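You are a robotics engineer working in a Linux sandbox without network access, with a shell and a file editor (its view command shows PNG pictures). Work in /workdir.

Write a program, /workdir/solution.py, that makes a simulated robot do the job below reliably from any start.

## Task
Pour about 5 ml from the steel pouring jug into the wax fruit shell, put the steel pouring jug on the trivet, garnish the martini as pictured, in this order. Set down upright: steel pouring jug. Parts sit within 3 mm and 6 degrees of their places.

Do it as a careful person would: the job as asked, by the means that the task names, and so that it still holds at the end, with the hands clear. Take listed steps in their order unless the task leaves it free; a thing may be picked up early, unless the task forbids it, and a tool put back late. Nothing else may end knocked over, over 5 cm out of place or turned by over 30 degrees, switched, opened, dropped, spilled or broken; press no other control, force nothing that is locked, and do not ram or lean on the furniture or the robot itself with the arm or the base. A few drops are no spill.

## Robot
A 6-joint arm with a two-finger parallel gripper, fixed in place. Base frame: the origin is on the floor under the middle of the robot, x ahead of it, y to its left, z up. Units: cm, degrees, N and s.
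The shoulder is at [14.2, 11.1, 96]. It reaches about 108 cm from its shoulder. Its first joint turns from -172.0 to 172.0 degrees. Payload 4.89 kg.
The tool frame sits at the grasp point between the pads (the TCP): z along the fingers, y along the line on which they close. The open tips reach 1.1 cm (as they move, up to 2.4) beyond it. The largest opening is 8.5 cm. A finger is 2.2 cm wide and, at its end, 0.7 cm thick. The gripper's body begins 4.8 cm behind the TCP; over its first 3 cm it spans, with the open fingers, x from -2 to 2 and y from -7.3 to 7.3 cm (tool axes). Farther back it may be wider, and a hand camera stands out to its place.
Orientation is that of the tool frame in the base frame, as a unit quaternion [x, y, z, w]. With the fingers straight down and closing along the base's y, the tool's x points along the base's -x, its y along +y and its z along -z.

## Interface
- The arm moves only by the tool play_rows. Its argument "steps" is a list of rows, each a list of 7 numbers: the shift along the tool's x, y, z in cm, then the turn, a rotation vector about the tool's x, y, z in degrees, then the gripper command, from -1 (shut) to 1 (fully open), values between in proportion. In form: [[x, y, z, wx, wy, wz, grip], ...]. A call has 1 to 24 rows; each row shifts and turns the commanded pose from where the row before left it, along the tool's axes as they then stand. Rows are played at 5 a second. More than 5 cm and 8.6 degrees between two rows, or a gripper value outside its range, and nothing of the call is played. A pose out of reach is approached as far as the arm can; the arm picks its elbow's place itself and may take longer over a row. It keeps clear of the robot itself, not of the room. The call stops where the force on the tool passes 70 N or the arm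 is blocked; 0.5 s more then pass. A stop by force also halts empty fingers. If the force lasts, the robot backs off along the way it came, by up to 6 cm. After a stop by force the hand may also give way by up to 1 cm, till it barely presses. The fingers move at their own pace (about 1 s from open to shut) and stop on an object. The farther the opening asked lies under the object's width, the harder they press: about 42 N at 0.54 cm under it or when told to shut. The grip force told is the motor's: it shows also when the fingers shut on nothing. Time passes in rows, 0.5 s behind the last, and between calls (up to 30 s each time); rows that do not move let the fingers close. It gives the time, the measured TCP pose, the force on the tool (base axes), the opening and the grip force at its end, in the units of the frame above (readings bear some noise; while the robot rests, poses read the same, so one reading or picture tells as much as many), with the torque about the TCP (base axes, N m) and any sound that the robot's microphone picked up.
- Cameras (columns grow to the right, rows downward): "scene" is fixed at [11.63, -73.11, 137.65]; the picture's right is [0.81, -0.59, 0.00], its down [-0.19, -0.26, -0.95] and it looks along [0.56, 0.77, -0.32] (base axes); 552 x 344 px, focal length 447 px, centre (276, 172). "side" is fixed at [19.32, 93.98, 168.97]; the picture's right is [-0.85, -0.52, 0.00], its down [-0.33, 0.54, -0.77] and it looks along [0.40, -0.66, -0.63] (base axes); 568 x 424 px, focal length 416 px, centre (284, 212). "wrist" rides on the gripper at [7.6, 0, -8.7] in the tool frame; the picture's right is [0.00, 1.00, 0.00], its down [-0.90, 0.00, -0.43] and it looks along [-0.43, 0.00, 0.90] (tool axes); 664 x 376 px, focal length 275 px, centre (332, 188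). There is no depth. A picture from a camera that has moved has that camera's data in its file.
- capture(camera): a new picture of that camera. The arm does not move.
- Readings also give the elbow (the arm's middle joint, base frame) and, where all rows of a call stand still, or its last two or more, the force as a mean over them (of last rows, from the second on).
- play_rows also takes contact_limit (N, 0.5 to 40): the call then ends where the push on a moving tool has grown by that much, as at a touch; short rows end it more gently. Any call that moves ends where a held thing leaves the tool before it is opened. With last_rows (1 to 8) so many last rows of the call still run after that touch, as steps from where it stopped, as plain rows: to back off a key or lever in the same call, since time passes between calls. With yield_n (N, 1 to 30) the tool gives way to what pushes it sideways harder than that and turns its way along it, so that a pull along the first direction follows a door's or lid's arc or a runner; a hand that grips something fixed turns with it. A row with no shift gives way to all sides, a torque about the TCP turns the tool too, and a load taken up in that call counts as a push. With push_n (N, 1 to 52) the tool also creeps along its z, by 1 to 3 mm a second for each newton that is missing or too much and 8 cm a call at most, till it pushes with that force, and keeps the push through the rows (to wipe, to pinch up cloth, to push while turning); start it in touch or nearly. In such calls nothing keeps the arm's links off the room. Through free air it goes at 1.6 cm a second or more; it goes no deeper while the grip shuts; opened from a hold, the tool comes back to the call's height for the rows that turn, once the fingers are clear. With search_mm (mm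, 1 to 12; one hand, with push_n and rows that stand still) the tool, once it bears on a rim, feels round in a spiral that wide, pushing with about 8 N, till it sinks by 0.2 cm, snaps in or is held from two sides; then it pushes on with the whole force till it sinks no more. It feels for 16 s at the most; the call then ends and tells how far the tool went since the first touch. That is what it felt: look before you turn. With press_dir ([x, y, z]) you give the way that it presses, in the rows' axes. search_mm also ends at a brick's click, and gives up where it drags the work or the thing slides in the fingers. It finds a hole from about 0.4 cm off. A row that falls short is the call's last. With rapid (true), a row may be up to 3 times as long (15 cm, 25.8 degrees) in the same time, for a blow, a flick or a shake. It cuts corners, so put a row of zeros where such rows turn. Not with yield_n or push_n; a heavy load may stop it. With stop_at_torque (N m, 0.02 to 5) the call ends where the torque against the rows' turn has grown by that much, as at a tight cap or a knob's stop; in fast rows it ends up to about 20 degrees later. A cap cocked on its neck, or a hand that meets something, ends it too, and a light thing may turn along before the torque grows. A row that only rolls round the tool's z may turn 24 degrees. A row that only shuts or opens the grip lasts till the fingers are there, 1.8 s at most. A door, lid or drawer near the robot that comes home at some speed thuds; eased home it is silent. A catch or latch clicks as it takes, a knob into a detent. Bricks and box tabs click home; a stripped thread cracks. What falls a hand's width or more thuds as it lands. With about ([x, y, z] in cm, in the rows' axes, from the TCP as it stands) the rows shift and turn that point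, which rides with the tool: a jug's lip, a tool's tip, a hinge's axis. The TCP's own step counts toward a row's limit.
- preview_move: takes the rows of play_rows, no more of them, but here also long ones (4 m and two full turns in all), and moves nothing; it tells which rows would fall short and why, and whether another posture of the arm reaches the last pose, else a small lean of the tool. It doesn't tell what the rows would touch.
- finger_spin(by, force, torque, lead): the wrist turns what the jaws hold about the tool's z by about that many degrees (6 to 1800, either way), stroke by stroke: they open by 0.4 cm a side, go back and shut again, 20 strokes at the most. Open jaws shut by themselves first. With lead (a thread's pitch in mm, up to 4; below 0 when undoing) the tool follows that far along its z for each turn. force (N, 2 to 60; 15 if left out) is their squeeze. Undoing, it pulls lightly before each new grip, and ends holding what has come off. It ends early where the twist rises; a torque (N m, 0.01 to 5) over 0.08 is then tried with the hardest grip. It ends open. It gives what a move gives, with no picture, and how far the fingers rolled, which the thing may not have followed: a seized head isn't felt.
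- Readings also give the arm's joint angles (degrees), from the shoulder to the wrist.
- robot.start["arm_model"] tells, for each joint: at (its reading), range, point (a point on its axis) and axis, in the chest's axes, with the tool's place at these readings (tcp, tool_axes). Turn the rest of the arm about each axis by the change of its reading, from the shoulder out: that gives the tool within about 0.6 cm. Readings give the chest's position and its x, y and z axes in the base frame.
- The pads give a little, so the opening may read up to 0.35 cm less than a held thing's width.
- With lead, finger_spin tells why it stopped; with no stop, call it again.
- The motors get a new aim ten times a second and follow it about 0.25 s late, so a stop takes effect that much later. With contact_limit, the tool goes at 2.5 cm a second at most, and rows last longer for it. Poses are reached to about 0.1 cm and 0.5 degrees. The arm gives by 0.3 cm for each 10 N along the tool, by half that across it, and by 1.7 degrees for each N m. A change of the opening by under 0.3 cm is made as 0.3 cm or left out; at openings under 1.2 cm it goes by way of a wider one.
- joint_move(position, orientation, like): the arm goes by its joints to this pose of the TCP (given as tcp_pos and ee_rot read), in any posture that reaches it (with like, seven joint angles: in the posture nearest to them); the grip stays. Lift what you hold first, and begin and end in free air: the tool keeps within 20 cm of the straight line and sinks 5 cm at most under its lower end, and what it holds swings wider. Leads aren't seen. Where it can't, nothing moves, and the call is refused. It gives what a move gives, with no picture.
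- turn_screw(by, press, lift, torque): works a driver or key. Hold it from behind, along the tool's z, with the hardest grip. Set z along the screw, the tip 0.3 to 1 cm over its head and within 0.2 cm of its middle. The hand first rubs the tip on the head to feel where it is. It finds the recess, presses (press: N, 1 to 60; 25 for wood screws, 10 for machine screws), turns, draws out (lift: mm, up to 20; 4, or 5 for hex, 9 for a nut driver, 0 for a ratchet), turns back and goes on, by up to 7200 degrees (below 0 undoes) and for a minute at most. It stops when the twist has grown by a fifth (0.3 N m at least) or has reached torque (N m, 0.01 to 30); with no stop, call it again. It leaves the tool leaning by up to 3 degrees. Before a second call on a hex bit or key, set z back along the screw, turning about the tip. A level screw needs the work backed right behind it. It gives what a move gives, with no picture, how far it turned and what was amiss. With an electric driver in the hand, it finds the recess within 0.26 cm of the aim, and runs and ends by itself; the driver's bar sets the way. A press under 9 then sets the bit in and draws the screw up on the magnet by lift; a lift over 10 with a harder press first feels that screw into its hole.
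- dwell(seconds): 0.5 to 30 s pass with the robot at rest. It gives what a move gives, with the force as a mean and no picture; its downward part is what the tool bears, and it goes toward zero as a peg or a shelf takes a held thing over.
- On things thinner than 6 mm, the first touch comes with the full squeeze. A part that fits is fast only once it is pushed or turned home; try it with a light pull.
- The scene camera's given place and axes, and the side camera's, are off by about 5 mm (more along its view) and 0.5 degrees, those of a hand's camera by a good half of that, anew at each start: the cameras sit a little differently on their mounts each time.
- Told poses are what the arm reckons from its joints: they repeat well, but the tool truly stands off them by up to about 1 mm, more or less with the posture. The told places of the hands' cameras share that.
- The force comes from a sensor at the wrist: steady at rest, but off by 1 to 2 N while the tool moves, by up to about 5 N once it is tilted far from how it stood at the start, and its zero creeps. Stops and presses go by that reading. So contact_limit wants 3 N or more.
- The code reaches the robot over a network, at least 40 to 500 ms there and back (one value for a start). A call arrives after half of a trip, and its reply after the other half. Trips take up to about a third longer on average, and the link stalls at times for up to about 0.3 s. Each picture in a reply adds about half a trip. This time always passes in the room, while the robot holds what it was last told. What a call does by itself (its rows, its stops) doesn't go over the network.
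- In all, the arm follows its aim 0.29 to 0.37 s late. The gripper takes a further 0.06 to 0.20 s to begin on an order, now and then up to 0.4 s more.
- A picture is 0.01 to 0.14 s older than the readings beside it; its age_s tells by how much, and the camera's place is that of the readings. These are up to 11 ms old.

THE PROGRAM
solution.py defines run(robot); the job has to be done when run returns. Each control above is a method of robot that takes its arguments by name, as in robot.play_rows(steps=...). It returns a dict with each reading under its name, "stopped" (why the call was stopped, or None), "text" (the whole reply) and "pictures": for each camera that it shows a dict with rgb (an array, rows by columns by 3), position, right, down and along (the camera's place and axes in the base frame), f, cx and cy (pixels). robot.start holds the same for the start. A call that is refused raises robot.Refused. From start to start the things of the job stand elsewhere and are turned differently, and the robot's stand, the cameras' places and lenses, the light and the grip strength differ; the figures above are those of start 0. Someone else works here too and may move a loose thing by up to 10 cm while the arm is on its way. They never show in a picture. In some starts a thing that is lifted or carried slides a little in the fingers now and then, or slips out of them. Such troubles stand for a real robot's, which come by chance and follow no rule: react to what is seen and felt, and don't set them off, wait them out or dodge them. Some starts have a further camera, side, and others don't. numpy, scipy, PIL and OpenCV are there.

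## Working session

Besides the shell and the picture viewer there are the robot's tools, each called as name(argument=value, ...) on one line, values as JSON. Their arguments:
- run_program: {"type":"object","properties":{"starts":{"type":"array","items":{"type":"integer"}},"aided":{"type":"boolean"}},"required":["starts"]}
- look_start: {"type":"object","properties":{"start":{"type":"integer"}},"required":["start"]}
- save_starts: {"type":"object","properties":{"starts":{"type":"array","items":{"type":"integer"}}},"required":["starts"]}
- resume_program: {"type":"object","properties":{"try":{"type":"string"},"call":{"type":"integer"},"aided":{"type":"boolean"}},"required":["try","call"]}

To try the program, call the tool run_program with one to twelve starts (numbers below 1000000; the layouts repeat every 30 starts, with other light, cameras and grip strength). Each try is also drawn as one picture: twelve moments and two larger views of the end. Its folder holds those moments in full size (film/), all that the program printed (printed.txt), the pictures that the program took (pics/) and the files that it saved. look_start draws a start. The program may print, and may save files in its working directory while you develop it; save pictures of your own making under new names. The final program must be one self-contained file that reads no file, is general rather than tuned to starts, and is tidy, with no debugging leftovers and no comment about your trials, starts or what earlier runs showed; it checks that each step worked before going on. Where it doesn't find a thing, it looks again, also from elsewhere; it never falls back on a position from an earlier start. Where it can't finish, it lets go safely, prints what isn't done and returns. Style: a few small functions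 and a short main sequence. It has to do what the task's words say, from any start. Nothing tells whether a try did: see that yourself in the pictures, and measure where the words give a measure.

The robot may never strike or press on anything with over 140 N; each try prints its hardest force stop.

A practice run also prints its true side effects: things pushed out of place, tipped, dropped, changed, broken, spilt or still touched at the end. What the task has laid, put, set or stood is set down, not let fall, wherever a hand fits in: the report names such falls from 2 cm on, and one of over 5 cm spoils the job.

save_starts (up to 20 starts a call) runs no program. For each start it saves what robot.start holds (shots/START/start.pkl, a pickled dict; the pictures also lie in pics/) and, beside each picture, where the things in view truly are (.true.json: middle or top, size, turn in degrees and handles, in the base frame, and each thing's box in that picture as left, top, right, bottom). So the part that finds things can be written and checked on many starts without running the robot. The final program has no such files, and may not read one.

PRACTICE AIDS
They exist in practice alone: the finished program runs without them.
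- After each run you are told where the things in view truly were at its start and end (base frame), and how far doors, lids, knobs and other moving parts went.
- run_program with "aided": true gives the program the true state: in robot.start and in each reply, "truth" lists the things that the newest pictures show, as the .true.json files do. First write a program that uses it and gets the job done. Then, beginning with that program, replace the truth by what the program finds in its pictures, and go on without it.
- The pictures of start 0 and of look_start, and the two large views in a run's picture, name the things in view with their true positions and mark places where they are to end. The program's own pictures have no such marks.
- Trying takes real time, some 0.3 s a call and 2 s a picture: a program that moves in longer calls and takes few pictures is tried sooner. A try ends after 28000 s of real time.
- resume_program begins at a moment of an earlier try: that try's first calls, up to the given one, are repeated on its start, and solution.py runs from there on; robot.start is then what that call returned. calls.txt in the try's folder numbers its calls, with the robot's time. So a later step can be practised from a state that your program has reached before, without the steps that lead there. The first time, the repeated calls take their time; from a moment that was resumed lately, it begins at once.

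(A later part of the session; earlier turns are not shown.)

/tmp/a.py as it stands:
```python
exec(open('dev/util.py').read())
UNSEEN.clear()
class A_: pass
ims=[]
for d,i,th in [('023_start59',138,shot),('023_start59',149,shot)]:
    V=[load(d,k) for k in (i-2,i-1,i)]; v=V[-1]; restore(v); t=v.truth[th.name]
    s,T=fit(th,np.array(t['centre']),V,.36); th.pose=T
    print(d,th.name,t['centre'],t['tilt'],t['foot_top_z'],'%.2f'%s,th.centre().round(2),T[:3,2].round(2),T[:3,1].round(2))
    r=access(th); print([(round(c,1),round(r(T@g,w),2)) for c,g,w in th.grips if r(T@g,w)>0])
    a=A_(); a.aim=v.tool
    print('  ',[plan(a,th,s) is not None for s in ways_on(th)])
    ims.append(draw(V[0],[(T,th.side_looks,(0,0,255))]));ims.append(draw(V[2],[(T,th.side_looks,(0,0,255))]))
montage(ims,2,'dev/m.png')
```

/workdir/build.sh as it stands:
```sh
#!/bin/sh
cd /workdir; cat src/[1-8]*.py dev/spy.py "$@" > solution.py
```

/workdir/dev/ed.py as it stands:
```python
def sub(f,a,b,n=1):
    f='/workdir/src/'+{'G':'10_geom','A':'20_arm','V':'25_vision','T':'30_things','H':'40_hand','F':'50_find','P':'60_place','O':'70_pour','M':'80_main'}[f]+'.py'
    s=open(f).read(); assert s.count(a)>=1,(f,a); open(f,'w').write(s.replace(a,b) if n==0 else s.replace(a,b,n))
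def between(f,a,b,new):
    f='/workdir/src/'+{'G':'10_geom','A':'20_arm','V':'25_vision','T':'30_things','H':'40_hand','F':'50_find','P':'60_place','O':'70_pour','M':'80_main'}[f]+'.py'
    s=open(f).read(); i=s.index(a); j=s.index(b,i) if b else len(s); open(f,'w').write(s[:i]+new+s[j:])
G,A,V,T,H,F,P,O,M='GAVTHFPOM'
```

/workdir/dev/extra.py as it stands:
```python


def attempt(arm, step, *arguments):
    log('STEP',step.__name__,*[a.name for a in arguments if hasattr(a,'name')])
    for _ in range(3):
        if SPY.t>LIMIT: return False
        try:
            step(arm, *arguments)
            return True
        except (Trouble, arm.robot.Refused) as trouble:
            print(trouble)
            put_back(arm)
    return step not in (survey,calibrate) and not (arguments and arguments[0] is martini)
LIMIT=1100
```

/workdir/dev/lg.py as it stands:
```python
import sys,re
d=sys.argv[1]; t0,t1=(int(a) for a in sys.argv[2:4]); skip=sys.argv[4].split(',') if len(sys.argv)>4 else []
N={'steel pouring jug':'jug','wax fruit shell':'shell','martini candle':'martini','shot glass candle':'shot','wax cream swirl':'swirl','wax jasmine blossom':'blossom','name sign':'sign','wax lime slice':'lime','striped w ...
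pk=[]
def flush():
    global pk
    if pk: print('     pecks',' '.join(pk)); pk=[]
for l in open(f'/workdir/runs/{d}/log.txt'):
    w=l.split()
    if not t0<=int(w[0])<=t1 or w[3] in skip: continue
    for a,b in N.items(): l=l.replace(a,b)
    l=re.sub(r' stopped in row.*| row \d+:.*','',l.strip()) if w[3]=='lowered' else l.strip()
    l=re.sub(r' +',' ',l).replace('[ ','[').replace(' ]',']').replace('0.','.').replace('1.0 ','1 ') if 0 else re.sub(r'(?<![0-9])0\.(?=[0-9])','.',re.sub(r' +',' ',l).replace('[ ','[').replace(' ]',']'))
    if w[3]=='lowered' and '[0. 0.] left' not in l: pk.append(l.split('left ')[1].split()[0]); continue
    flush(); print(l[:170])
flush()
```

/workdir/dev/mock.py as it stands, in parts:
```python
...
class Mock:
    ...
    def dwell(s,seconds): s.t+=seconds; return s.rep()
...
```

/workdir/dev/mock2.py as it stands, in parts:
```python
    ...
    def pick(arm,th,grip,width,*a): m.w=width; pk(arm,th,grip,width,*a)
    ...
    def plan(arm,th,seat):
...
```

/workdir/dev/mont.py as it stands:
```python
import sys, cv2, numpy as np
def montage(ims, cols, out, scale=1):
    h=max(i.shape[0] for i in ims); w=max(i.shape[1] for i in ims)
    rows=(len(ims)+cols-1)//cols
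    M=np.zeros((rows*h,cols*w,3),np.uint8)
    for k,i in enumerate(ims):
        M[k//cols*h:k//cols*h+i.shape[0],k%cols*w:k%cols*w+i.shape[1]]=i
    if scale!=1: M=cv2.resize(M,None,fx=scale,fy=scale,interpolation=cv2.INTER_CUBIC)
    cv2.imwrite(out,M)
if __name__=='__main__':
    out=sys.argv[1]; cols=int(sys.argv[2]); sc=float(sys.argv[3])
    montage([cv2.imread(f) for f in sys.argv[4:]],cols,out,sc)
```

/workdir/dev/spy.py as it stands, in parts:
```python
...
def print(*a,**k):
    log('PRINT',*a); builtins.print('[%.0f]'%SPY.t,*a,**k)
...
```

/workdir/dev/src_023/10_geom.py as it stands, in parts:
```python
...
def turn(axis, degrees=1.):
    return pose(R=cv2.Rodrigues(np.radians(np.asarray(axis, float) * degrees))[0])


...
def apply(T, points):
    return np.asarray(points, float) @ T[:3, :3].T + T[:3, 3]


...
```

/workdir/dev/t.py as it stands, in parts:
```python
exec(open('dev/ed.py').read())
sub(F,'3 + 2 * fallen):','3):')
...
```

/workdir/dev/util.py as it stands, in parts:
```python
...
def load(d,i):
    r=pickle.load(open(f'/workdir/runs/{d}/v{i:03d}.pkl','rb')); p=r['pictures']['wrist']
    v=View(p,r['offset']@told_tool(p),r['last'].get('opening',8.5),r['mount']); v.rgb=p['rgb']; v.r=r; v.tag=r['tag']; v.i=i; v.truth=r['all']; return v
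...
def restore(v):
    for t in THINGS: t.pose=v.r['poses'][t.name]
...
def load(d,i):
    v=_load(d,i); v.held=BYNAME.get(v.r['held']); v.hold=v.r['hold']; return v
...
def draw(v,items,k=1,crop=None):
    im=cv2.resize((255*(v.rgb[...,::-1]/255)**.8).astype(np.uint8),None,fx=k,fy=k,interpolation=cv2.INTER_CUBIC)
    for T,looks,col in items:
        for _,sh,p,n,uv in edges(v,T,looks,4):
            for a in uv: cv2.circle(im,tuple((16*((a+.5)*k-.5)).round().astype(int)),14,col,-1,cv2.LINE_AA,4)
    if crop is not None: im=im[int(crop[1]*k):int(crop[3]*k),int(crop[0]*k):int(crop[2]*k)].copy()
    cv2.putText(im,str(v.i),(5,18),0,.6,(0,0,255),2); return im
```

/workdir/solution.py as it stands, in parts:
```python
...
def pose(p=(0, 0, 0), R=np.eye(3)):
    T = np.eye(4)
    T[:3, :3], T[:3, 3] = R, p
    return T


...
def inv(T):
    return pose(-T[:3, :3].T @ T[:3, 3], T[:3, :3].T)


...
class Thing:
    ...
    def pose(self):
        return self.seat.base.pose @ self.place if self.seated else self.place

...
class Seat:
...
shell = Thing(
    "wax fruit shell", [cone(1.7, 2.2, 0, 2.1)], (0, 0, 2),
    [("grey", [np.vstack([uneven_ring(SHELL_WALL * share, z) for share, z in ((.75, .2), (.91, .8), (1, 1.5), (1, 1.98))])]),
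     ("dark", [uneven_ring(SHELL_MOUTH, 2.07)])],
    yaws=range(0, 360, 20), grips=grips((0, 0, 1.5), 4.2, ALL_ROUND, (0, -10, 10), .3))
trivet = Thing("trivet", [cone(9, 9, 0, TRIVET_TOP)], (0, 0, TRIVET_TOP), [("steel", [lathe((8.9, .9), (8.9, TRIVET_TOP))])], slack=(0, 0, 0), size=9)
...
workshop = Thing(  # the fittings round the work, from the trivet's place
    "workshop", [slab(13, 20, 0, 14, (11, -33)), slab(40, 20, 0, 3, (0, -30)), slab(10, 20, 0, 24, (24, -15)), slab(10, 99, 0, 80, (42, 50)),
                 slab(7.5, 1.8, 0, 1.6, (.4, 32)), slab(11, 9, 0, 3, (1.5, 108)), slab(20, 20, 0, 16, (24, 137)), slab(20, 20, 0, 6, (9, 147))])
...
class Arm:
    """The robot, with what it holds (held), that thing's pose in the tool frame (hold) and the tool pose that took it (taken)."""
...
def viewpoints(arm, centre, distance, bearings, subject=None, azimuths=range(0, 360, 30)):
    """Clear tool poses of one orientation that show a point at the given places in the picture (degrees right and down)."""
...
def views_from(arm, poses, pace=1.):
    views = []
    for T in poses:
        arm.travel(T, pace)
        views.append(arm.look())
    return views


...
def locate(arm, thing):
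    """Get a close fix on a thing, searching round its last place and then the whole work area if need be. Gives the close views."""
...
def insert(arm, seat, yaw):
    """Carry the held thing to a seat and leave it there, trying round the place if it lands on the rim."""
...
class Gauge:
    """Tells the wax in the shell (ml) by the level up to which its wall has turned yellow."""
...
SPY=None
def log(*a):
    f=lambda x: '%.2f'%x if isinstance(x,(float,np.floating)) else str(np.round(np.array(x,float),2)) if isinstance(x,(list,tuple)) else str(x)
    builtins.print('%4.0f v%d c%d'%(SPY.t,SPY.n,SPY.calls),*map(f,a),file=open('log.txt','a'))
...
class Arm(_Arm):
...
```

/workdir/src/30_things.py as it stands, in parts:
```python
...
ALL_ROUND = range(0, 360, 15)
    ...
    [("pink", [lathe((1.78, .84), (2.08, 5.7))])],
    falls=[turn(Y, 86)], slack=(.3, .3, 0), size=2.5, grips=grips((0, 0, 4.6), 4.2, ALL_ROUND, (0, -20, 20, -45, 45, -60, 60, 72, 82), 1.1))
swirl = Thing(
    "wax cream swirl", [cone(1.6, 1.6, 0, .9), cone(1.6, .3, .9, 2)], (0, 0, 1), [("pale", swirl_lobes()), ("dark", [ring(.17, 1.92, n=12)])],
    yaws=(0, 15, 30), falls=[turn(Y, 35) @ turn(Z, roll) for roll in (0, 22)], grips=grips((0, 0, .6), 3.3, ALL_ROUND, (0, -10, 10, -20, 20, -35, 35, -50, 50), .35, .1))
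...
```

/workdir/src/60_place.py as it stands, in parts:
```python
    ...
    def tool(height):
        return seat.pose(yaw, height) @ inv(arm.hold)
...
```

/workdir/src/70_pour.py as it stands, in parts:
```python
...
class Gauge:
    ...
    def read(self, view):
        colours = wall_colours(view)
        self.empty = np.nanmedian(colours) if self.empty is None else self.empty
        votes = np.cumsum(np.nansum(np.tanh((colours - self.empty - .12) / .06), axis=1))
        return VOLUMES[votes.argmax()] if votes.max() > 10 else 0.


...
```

View /workdir/dev/m.png

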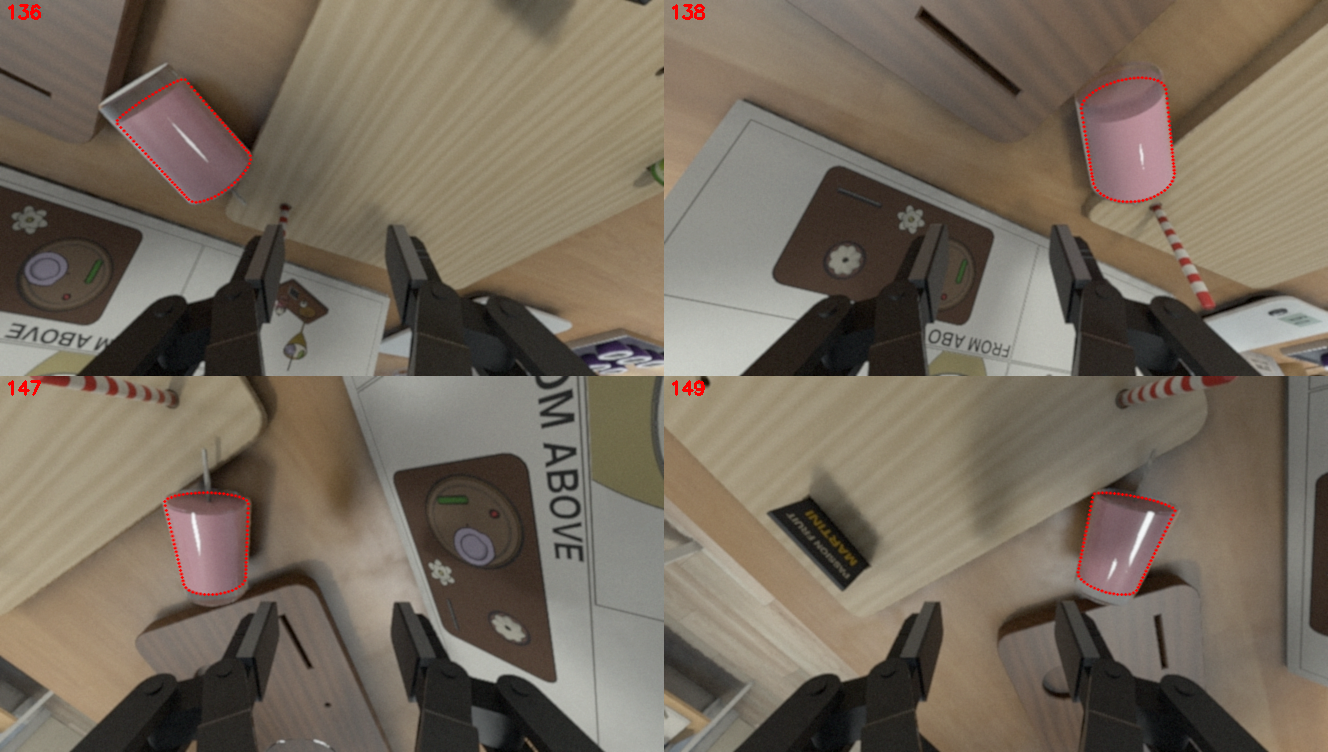

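```bash
cd /workdir; cat > /tmp/e.py <<'E'
exec(open('dev/ed.py').read())
sub(T,"""    falls=[turn(Y, 86)], slack=(.3, .3, 0), size=2.5, grips=grips((0, 0, 4.6), 4.2, ALL_ROUND, (0, -20, 20, -45, 45, -60, 60, 72, 82), 1.1))""",
"""    falls=[turn(Y, 86)], slack=(.3, .3, 0), size=2.5,
    grips=grips((0, 0, 4.6), 4.2, ALL_ROUND, (0, -20, 20, -45, 45, -60, 60, 72, 82), 1.1, .5) +
    grips((0, 0, 3.3), 4.05, (0, 15, 165, 180, 195, 345), (-45, 45, -60, 60, 72), 1.1, .5))""")
E
python /tmp/e.py; OMP_NUM_THREADS=1 python /tmp/a.py; python dev/lg.py 023_start36 249 330 steered,note;  python dev/lg.py 023_start59 347 420 steered,note
```

```text
023_start59 shot glass candle [62.0, 49.6, 92.1] 86 [88.8, 95.3] 0.48 [62.15 49.86 92.09] [0.6  0.8  0.06] [-0.8   0.6   0.01]
[(3.9, np.float64(3.03)), (1.8, np.float64(1.9)), (3.6, np.float64(2.08)), (2.0, np.float64(3.15)), (3.9, np.float64(3.14)), (3.9, np.float64(0.82)), (1.8, np.float64(2.04)), (3.6, np.float64(2.52)), (1.8, np.float64(2.84)), (3.6, np.float64(3.03)), (3.3, np.float64(0.45))]
   [True, True, True, True, True, True, True]
023_start59 shot glass candle [62.3, 49.9, 92.0] 86 [88.7, 95.3] 0.58 [62.4  50.18 91.92] [0.59 0.81 0.02] [-0.81  0.59  0.  ]
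[(3.6, np.float64(1.39)), (3.9, np.float64(2.48)), (1.8, np.float64(1.98)), (3.6, np.float64(2.02)), (3.6, np.float64(2.4))]
   [True, True, True, True, True, True, True]
249 v61 c129 STEP park_jug
249 v62 c130 hold jug .73 [-.01 -.14 .09 -.42 2.35 -.07]
262 v65 c137 hold jug .68 [-.06 -.02 -.09 .81 .1 -1.52]
269 v65 c140 lowered jug [0. 0.] left .17 [-.04 .11] [-1.4 -.6 -3.7]
279 v68 c148 inspect jug .64 [.07 -.02 -.18] .00
279 v68 c148 seated jug [.04 .09 0.] .00 -2.32
279 v68 c148 STEP stand_up shot
279 v68 c148 STEP stand_up swirl
288 v71 c154 inspect swirl .80 [-.12 -0. .07] 29.69
288 v71 c154 plan swirl .57 [-0. -0. -2.55 -0. -0. -180.] [3.3 240.]
298 v74 c161 refit swirl .89 [.03 .04 .02 -1.46 1.02 -.35] 3
302 v74 c163 gripped swirl [-0. .01 -.04 .12 .1 -.23] 3.20 19.70 [-.8 -.4 -.8]
304 v74 c164 lifted 3.20 19.90 [-.5 -.7 -1.4]
315 v76 c170 STOP stopped in row 5: the held thing left the tool; the commanded pose is now the measured one None 2.72 .10
315 v76 c170 PRINT the arm was held up on its way
318 v76 c172 STEP assemble martini
327 v79 c178 inspect martini .68 [-.04 .03 -0.] .00
327 v79 c178 plan martini .82 [-0. -.74 -6.5 -43.66 -43.66 -82.11] [.76 0.]
347 v86 c194 STEP park_jug
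348 v87 c195 hold jug .62 [-.14 -.11 -.1 .24 1.76 -1.17]
356 v90 c201 hold jug .67 [.11 -.05 .01 -.24 -.23 -.04]
363 v90 c204 lowered jug [0. 0.] left .07 [-.02 0.] [.1 -.2 -2.1]
372 v93 c212 inspect jug .56 [-.12 -.08 -.1] .00
372 v93 c212 seated jug [-.08 -.05 0.] .00 -.57
372 v93 c212 STEP stand_up shot
372 v93 c212 STEP stand_up swirl
382 v96 c218 inspect swirl .56 [.1 -.14 -.05] 28.20
382 v96 c218 plan swirl .61 [.29 .17 -2.52 13.08 3.5 -149.5] [3.3 255.]
390 v99 c225 refit swirl .68 [.05 0. -0. .09 .4 -.77] 3
394 v99 c227 gripped swirl [-.06 .01 -.04 -.03 .17 .25] 3.16 20.40 [0. -.4 1.2]
396 v99 c228 lifted 3.16 20.70 [.2 -.3 .4]
406 v102 c235 STOP stopped in row 3: the held thing left the tool; the commanded pose is now the measured one None 2.68 .10
406 v102 c235 PRINT the arm was held up on its way
408 v102 c237 STEP assemble martini
418 v105 c243 inspect martini .55 [-.01 .13 -0.] .00
418 v105 c243 plan martini .97 [.64 -.37 -6.5 -14.65 -54.67 -27.55] [.76 0.]
```

```bash
cd /workdir; sed -n 160,174p runs/023_start36/calls.txt | cut -c1-200; cat > /tmp/a.py <<'E'
exec(open('dev/util.py').read())
ims=[]
for d,ids in (('023_start36',(74,75,76,77)),('023_start59',(99,100,101,102))):
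    for i in ids:
        v=load(d,i); restore(v); print(d,i,v.tag,v.tool[:3,3],v.opening,v.truth[swirl.name]['centre'],v.truth[swirl.name]['tilt'], None if v.held is None else apply(v.tool@v.hold,(0,0,1)))
        ims.append(draw(v,[(v.tool@v.hold if v.held else swirl.pose,swirl.looks,(0,0,255))],1.5,(200,130,464,330)))
montage(ims,4,'dev/m.png')
E
OMP_NUM_THREADS=1 python /tmp/a.py; grep -c "stand_up swirl" runs/02[123]_start*/log.txt | wc -l;  grep -A2 "stand_up wax cream swirl" runs/02[123]_start*/log.txt | grep plan | cut -c1-140
```

```text
160 297.9 s play_rows
161 298.0 s capture
162 300.6 s play_rows
163 302.2 s play_rows
164 303.8 s play_rows
165 304.0 s capture
166 305.4 s play_rows
167 311.0 s play_rows
168 312.8 s play_rows
169 312.9 s capture
170 314.8 s play_rows
171 316.0 s play_rows
172 317.6 s play_rows
173 323.1 s play_rows
174 323.2 s capture
36
runs/021_start13/log.txt- 266 v67 c146 plan wax cream swirl 2.88 [  0.79   0.79  -2.2   13.74 -33.16  43.56] [  3.3 210. ]
runs/021_start17/log.txt- 296 v66 c143 plan wax cream swirl 0.60 [ -0.     0.    -2.55   0.     0.   165.  ] [  3.3 255. ]
runs/021_start24/log.txt- 284 v72 c156 plan wax cream swirl 0.81 [-0.    0.   -2.55  0.    0.   15.  ] [  3.3 315. ]
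runs/021_start7/log.txt- 383 v88 c188 plan wax cream swirl 0.71 [ -0.     0.    -2.55   0.     0.   150.  ] [  3.3 255. ]
runs/023_start36/log.txt- 288 v71 c154 plan wax cream swirl 0.57 [  -0.     -0.     -2.55   -0.     -0.   -180.  ] [  3.3 240. ]
runs/023_start41/log.txt- 290 v74 c160 plan wax cream swirl 0.51 [-0.    0.   -2.55  0.    0.   15.  ] [  3.3 255. ]
runs/023_start42/log.txt- 274 v72 c156 plan wax cream swirl 0.72 [-0.    0.   -2.55  0.    0.   15.  ] [  3.3 255. ]
runs/023_start53/log.txt- 336 v78 c169 plan wax cream swirl 2.41 [ -0.    -0.    -2.55  -0.     0.   -15.  ] [  3.3 255. ]
runs/023_start59/log.txt- 382 v96 c218 plan wax cream swirl 0.61 [   0.29    0.17   -2.52   13.08    3.5  -149.5 ] [  3.3 255. ]Traceback (most recent call last):
  File "/tmp/a.py", line 5, in <module>
    v=load(d,i); restore(v); print(d,i,v.tag,v.tool[:3,3],v.opening,v.truth[swirl.name]['centre'],v.truth[swirl.name]['tilt'], None if v.held is None else apply(v.tool@v.hold,(0,0,1)))
                                                          ^^^^^^^^^
AttributeError: 'View' object has no attribute 'opening'
```

View /workdir/dev/m.png

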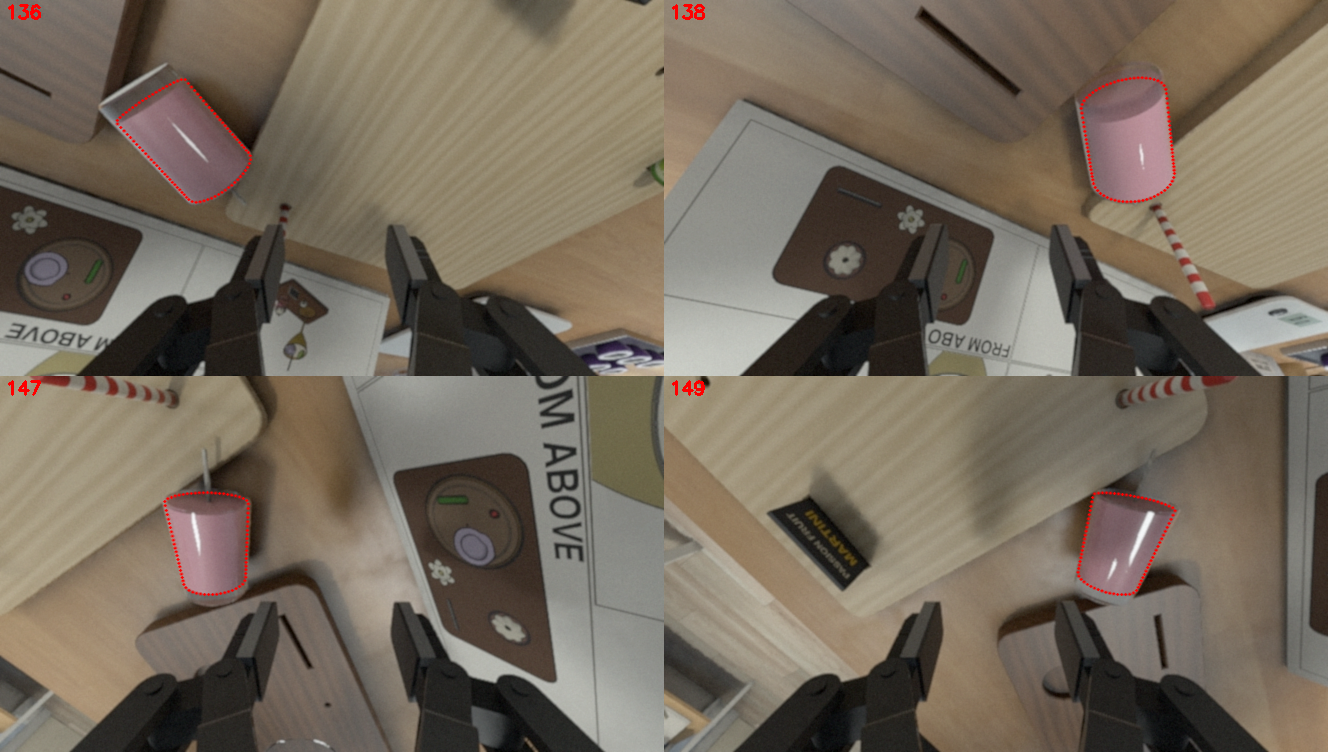

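```bash
cd /workdir; sed -i "s/v.opening/v.r['last']['opening']/" /tmp/a.py; OMP_NUM_THREADS=1 python /tmp/a.py
```

```text
023_start36 74 stand_up/transfer/pick/views_on_arrival [44.396 60.356 96.545] 4.48 [47.2, 60.1, 91.7] 30 None
023_start36 75 stand_up/transfer/pick [46.292 60.176 95.52 ] 3.2 [47.2, 60.2, 94.2] 30 [47.101 60.183 94.154]
023_start36 76 stand_up/transfer/insert/line_up/views_on_arrival [ 49.218 -19.68   97.726] 3.2 [48.7, -20.4, 96.3] 29 [ 48.803 -20.332  96.339]
023_start36 77 assemble/locate/inspect [ 73.343  50.963 114.105] 3.92 [53.7, -24.3, 91.0] 0 None
023_start59 99 stand_up/transfer/pick/views_on_arrival [40.446 61.066 97.123] 4.48 [42.3, 61.1, 91.6] 28 None
023_start59 100 stand_up/transfer/pick [41.733 61.126 95.758] 3.16 [42.3, 61.1, 94.1] 28 [42.118 61.142 94.199]
023_start59 101 stand_up/transfer/insert/line_up/views_on_arrival [43.455 -6.939 97.767] 3.12 [43.4, -7.3, 95.9] 28 [43.363 -7.308 96.206]
023_start59 102 stand_up/transfer/insert/line_up/views_on_arrival [54.965 -9.937 97.754] 3.12 [54.9, -10.3, 95.9] 28 [ 54.872 -10.306  96.193]
```

View /workdir/dev/m.png

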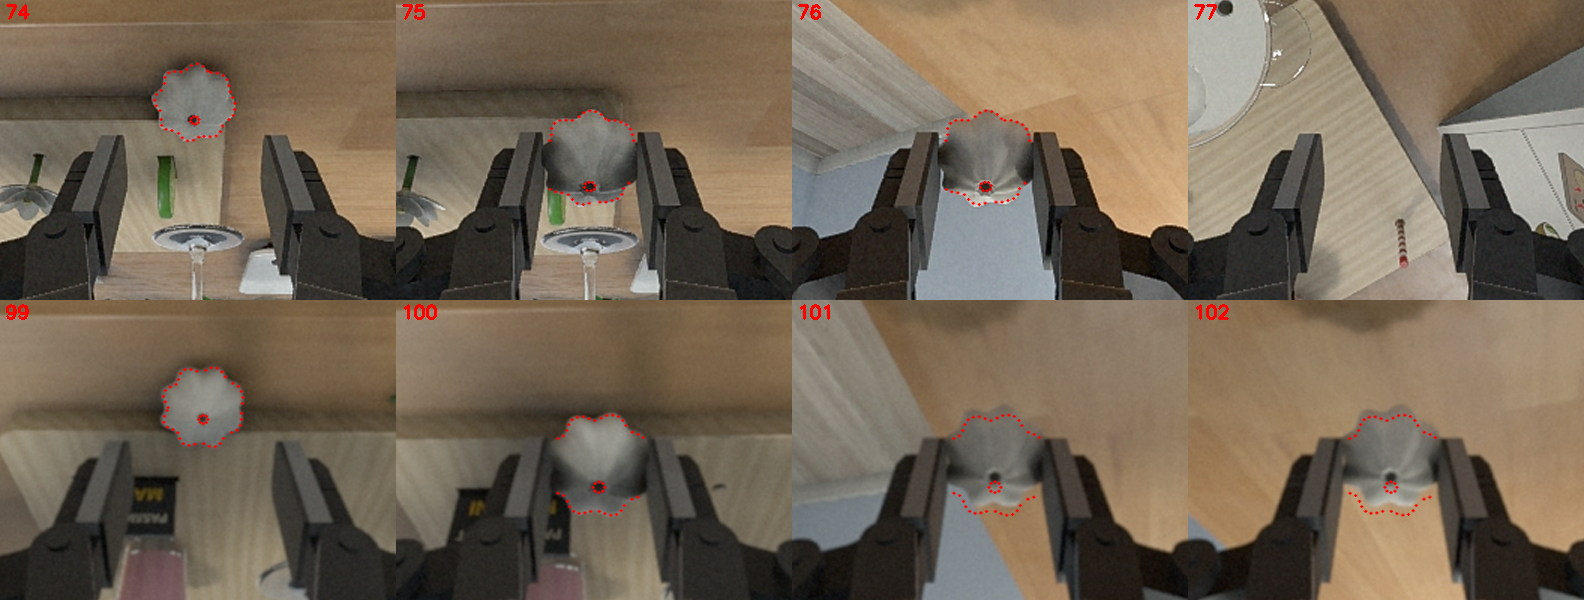

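```bash
cd /workdir; cat > /tmp/a.py <<'E'
exec(open('dev/util.py').read())
for d in sorted(glob.glob('runs/02[23]_start*')):
    r=pickle.load(open(sorted(glob.glob(d+'/v*.pkl'))[-1],'rb'))['all']; s=r.get('kitchen scale'); print(d[5:],s and (s['centre'],s['size'],s['yaw'],round(np.hypot(s['centre'][0]-6,s['centre'][1]))), r.get('kitchen scale tare button',{}).get('centre'))
E
python /tmp/a.py
```

```text
022_start11 ([83.0, 78.0, 90.9], [17.0, 22.0, 1.8], -90.0, 110) [74.4, 72.5, 91.9]
022_start12 ([78.0, 88.0, 90.9], [17.0, 22.0, 1.8], -90.0, 114) [69.4, 82.5, 91.9]
022_start16 ([83.0, 73.0, 90.9], [17.0, 22.0, 1.8], -90.0, 106) [74.4, 67.5, 91.9]
022_start18 ([83.0, 83.0, 90.9], [17.0, 22.0, 1.8], -90.0, 113) [74.4, 77.5, 91.9]
022_start19 ([78.0, 78.0, 90.9], [17.0, 22.0, 1.8], -90.0, 106) [69.4, 72.5, 91.9]
022_start2 ([88.0, 73.0, 90.9], [17.0, 22.0, 1.8], -90.0, 110) [79.4, 67.5, 91.9]
022_start21 ([88.0, 73.0, 90.9], [17.0, 22.0, 1.8], -90.0, 110) [79.4, 67.5, 91.9]
022_start23 ([73.0, 83.0, 90.9], [17.0, 22.0, 1.8], -90.0, 107) [64.4, 77.5, 91.9]
022_start25 ([78.0, 83.0, 90.9], [17.0, 22.0, 1.8], -90.0, 110) [69.4, 77.5, 91.9]
022_start28 ([83.0, 73.0, 90.9], [17.0, 22.0, 1.8], -90.0, 106) [74.4, 67.5, 91.9]
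022_start29 ([78.0, 88.0, 90.9], [17.0, 22.0, 1.8], -90.0, 114) [69.4, 82.5, 91.9]
022_start6 ([83.0, 73.0, 90.9], [17.0, 22.0, 1.8], -90.0, 106) [74.4, 67.5, 91.9]
023_start34 ([68.0, 73.0, 90.9], [17.0, 22.0, 1.8], -90.0, 96) [59.4, 67.5, 91.9]
023_start36 ([83.0, 73.0, 90.9], [17.0, 22.0, 1.8], -90.0, 106) [74.4, 67.5, 91.9]
023_start41 ([83.0, 78.0, 90.9], [17.0, 22.0, 1.8], -90.0, 110) [74.4, 72.5, 91.9]
023_start42 ([78.0, 88.0, 90.9], [17.0, 22.0, 1.8], -90.0, 114) [69.4, 82.5, 91.9]
023_start46 ([83.0, 73.0, 90.9], [17.0, 22.0, 1.8], -90.0, 106) [74.4, 67.5, 91.9]
023_start48 ([83.0, 83.0, 90.9], [17.0, 22.0, 1.8], -90.0, 113) [74.4, 77.5, 91.9]
023_start49 ([78.0, 78.0, 90.9], [17.0, 22.0, 1.8], -90.0, 106) [69.4, 72.5, 91.9]
023_start51 ([88.0, 73.0, 90.9], [17.0, 22.0, 1.8], -90.0, 110) [79.4, 67.5, 91.9]
023_start53 ([73.0, 83.0, 90.9], [17.0, 22.0, 1.8], -90.0, 107) [64.4, 77.5, 91.9]
023_start55 ([78.0, 83.0, 90.9], [17.0, 22.0, 1.8], -90.0, 110) [69.4, 77.5, 91.9]
023_start58 ([83.0, 73.0, 90.9], [17.0, 22.0, 1.8], -90.0, 106) [74.4, 67.5, 91.9]
023_start59 ([78.0, 88.0, 90.9], [17.0, 22.0, 1.8], -90.0, 114) [69.4, 82.5, 91.9]
```

```bash
cd /workdir; cat > dev/weigh.py <<'E'


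def weigh(arm):
    locate(arm, shell); home = shell.pose
    c = np.array(SPY.truth['kitchen scale']['centre']); point = c + [-3.5, -4.5, .9]
    workshop.solids = [s for s in workshop.solids if s[1] != 108]
    seat = Seat(trivet, inv(trivet.pose) @ pose(point), 0)
    grip, width, yaw = plan(arm, shell, seat)
    pick(arm, shell, grip, width); insert(arm, seat, yaw)
    arm.robot.dwell(seconds=3)
    views_from(arm, viewpoints(arm, c + [-8, 0, 1], 20, [(0, -14)])); log('WEIGHED')
    back = Seat(trivet, inv(trivet.pose) @ pose(home[:3, 3]), 0)
    shell.pose = pose([*shell.pose[:2, 3], point[2]], shell.pose[:3, :3])
    grip, width, yaw = plan(arm, shell, back)
    pick(arm, shell, grip, width); insert(arm, back, yaw)


def run(robot):
    global ENOUGH
    arm = Arm(robot)
    shell.grips += grips((0, 0, 1.5), 4.2, ALL_ROUND, (-20, 20, -30, 30), .3)
    first = 1.5 + int(robot.start['pictures']['wrist']['rgb'].sum()) % 20 / 10
    gauge = Gauge()
    for step, amount in (survey, 0), (calibrate, 0), (weigh, 0), (pour, first), (park_jug, 0), (weigh, 0), (pour, 4.6), (park_jug, 0), (weigh, 0):
        ENOUGH = amount
        attempt(arm, step, *[gauge] * (step is pour))
LIMIT=1300
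E
./build.sh dev/extra.py dev/weigh.py; OMP_NUM_THREADS=1 python -c "
exec(open('solution.py').read())"; cat dev/mock2.py | head -60
```

```text
import sys,os,time,glob,traceback
sys.path.insert(0,'/workdir/dev')
from mock import *
def one(k,verbose=False):
    G={}
    for f in sorted(glob.glob('/workdir/src/[1-8]*.py')): exec(compile(open(f).read(),f,'exec'),G)
    g=type('g',(),{k:staticmethod(v) if callable(v) else v for k,v in G.items() if not k.startswith('__')})
    m=Mock(k,G); T={t['name']:t for t in m.start['truth']}; true={}
    for th in g.THINGS:
        t=T.get(th.name)
        if t and 'centre' in t and 'size' in t and th not in(g.leaflet,g.trivet,g.garnish_board):
            P=g.pose(t['centre'])@g.turn(g.Z,t['yaw'])@g.turn(g.Y,t['tilt'])@g.shift(z=-t['size'][2]/2)
            if th is g.jug: P=P@g.shift(2.15)
            if th is g.lime: P=P@g.turn(g.Z,90)
            if th is g.martini and t['tilt']>10: P=g.shift(z=.05+90-g.apply(P,np.vstack(th.pieces()))[:,2].min())@P
            true[th]=pickle.load(open('/workdir/dev/lying.pkl','rb')).get(k,{}).get(th.name,P)
    c=T['trivet'].get('top') or T['trivet']['centre']
    true[g.trivet]=g.shift(c[0],c[1],90); true[g.leaflet]=g.shift(c[0]-3,c[1]+63,90); true[g.garnish_board]=true[g.sign]@g.shift(-6.5,8.5,-.4)
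    true.setdefault(g.straw,true[g.sign]@g.shift(1.9,17,-.2))
    out=[]; 
    G['log']=lambda *a: (verbose and print(round(m.t),*a), a[0]=='heel' and a[1]<.4 and out.append('heel%.1f'%a[1]), a[0]=='plan' and os.environ.get('PLAN') and out.append('%s:%.1f'%(a[1].split()[-1][:4] if 'candle' not in a[1] else a[1][:4],a[2])))
    G['print']=lambda *a: (lambda x: x in out or out.append(x))('!'+' '.join(map(str,a)).replace('no way to get hold of the','HOLD'))
    G['note']=lambda *a:None; G['GIVE']={}
    G['sweep']=lambda th,*a,**k:[(.8,true[th])]
    G['fit']=lambda th,*a,**k:(.8,true[th])
    G['refit']=lambda th,*a,**k:th.pose
    G['refine']=lambda L,T,*a,**k:(.8,T)
    G['fit_hold']=lambda *a,**k:None; G['follow_lip']=lambda a,v:v; G['wall_colours']=lambda *a:None; G['mount_by_pads']=lambda v:g.MOUNT
    def read(s,*a): s.n=getattr(s,'n',0)+1; return s.n*.8
    G['Gauge'].read=read
    def lower(arm,P,*a,**k): arm.move(P); return 0.
    G['lower']=lower
    lg=G['let_go']
    def let_go(arm):
        th=arm.held; true[th]=arm.tool@arm.hold; m.w=0; lg(arm)
    G['let_go']=let_go
    pk=G['pick']; m.w=0
    def pick(arm,th,grip,width,*a): m.w=width; pk(arm,th,grip,width,*a)
    G['pick']=pick
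    rep=m.rep
    def rep2(stopped=None): m.o=max(m.o,m.w); return rep(stopped)
    m.rep=rep2
    pl=G['plan']; seen=set()
    def plan(arm,th,seat):
        try: return pl(arm,th,seat)
        except G['Trouble']:
            if th.name not in seen and os.environ.get('WHY'):
                seen.add(th.name); R=[]
                for c,Gp,w in th.grips:
                    A=th.pose@Gp
                    if abs(A[2,1])>.3: continue
                    r=[(g.Space(g.placed(th)).room(P,o),i,P,o) for i,(P,o) in enumerate([(A,w),(A,w+1.6),(A@g.back_off(th),w+1.6),(g.shift(z=3)@A,w+1.6)])]
                    R.append((min(r,key=lambda x:x[0]),Gp,w))
                (r,i,P,o),Gp,w=max(R,key=lambda x:x[0][0])
                who=min([(g.Space([(t.pose,t.solids)],0).room(P,o),t.name) for t in g.THINGS if t is not th and t.pose is not None]+[(g.Space([]).room(P,o),'table')])
                out.append('\n   WHY %s best %.2f stage %d %s seat %.2f tilt %d'%(th.name,r,i,who[1],max(g.access(th,seat.base)(seat.pose(y)@Gp,w) for _,y in seat.yaws()),g.tilt_of(Gp@g.FINGERS_DOWN)))
            raise
    G['plan']=plan
    rt=G['route']
    def route(A,B,o,load,ob,pace):
```

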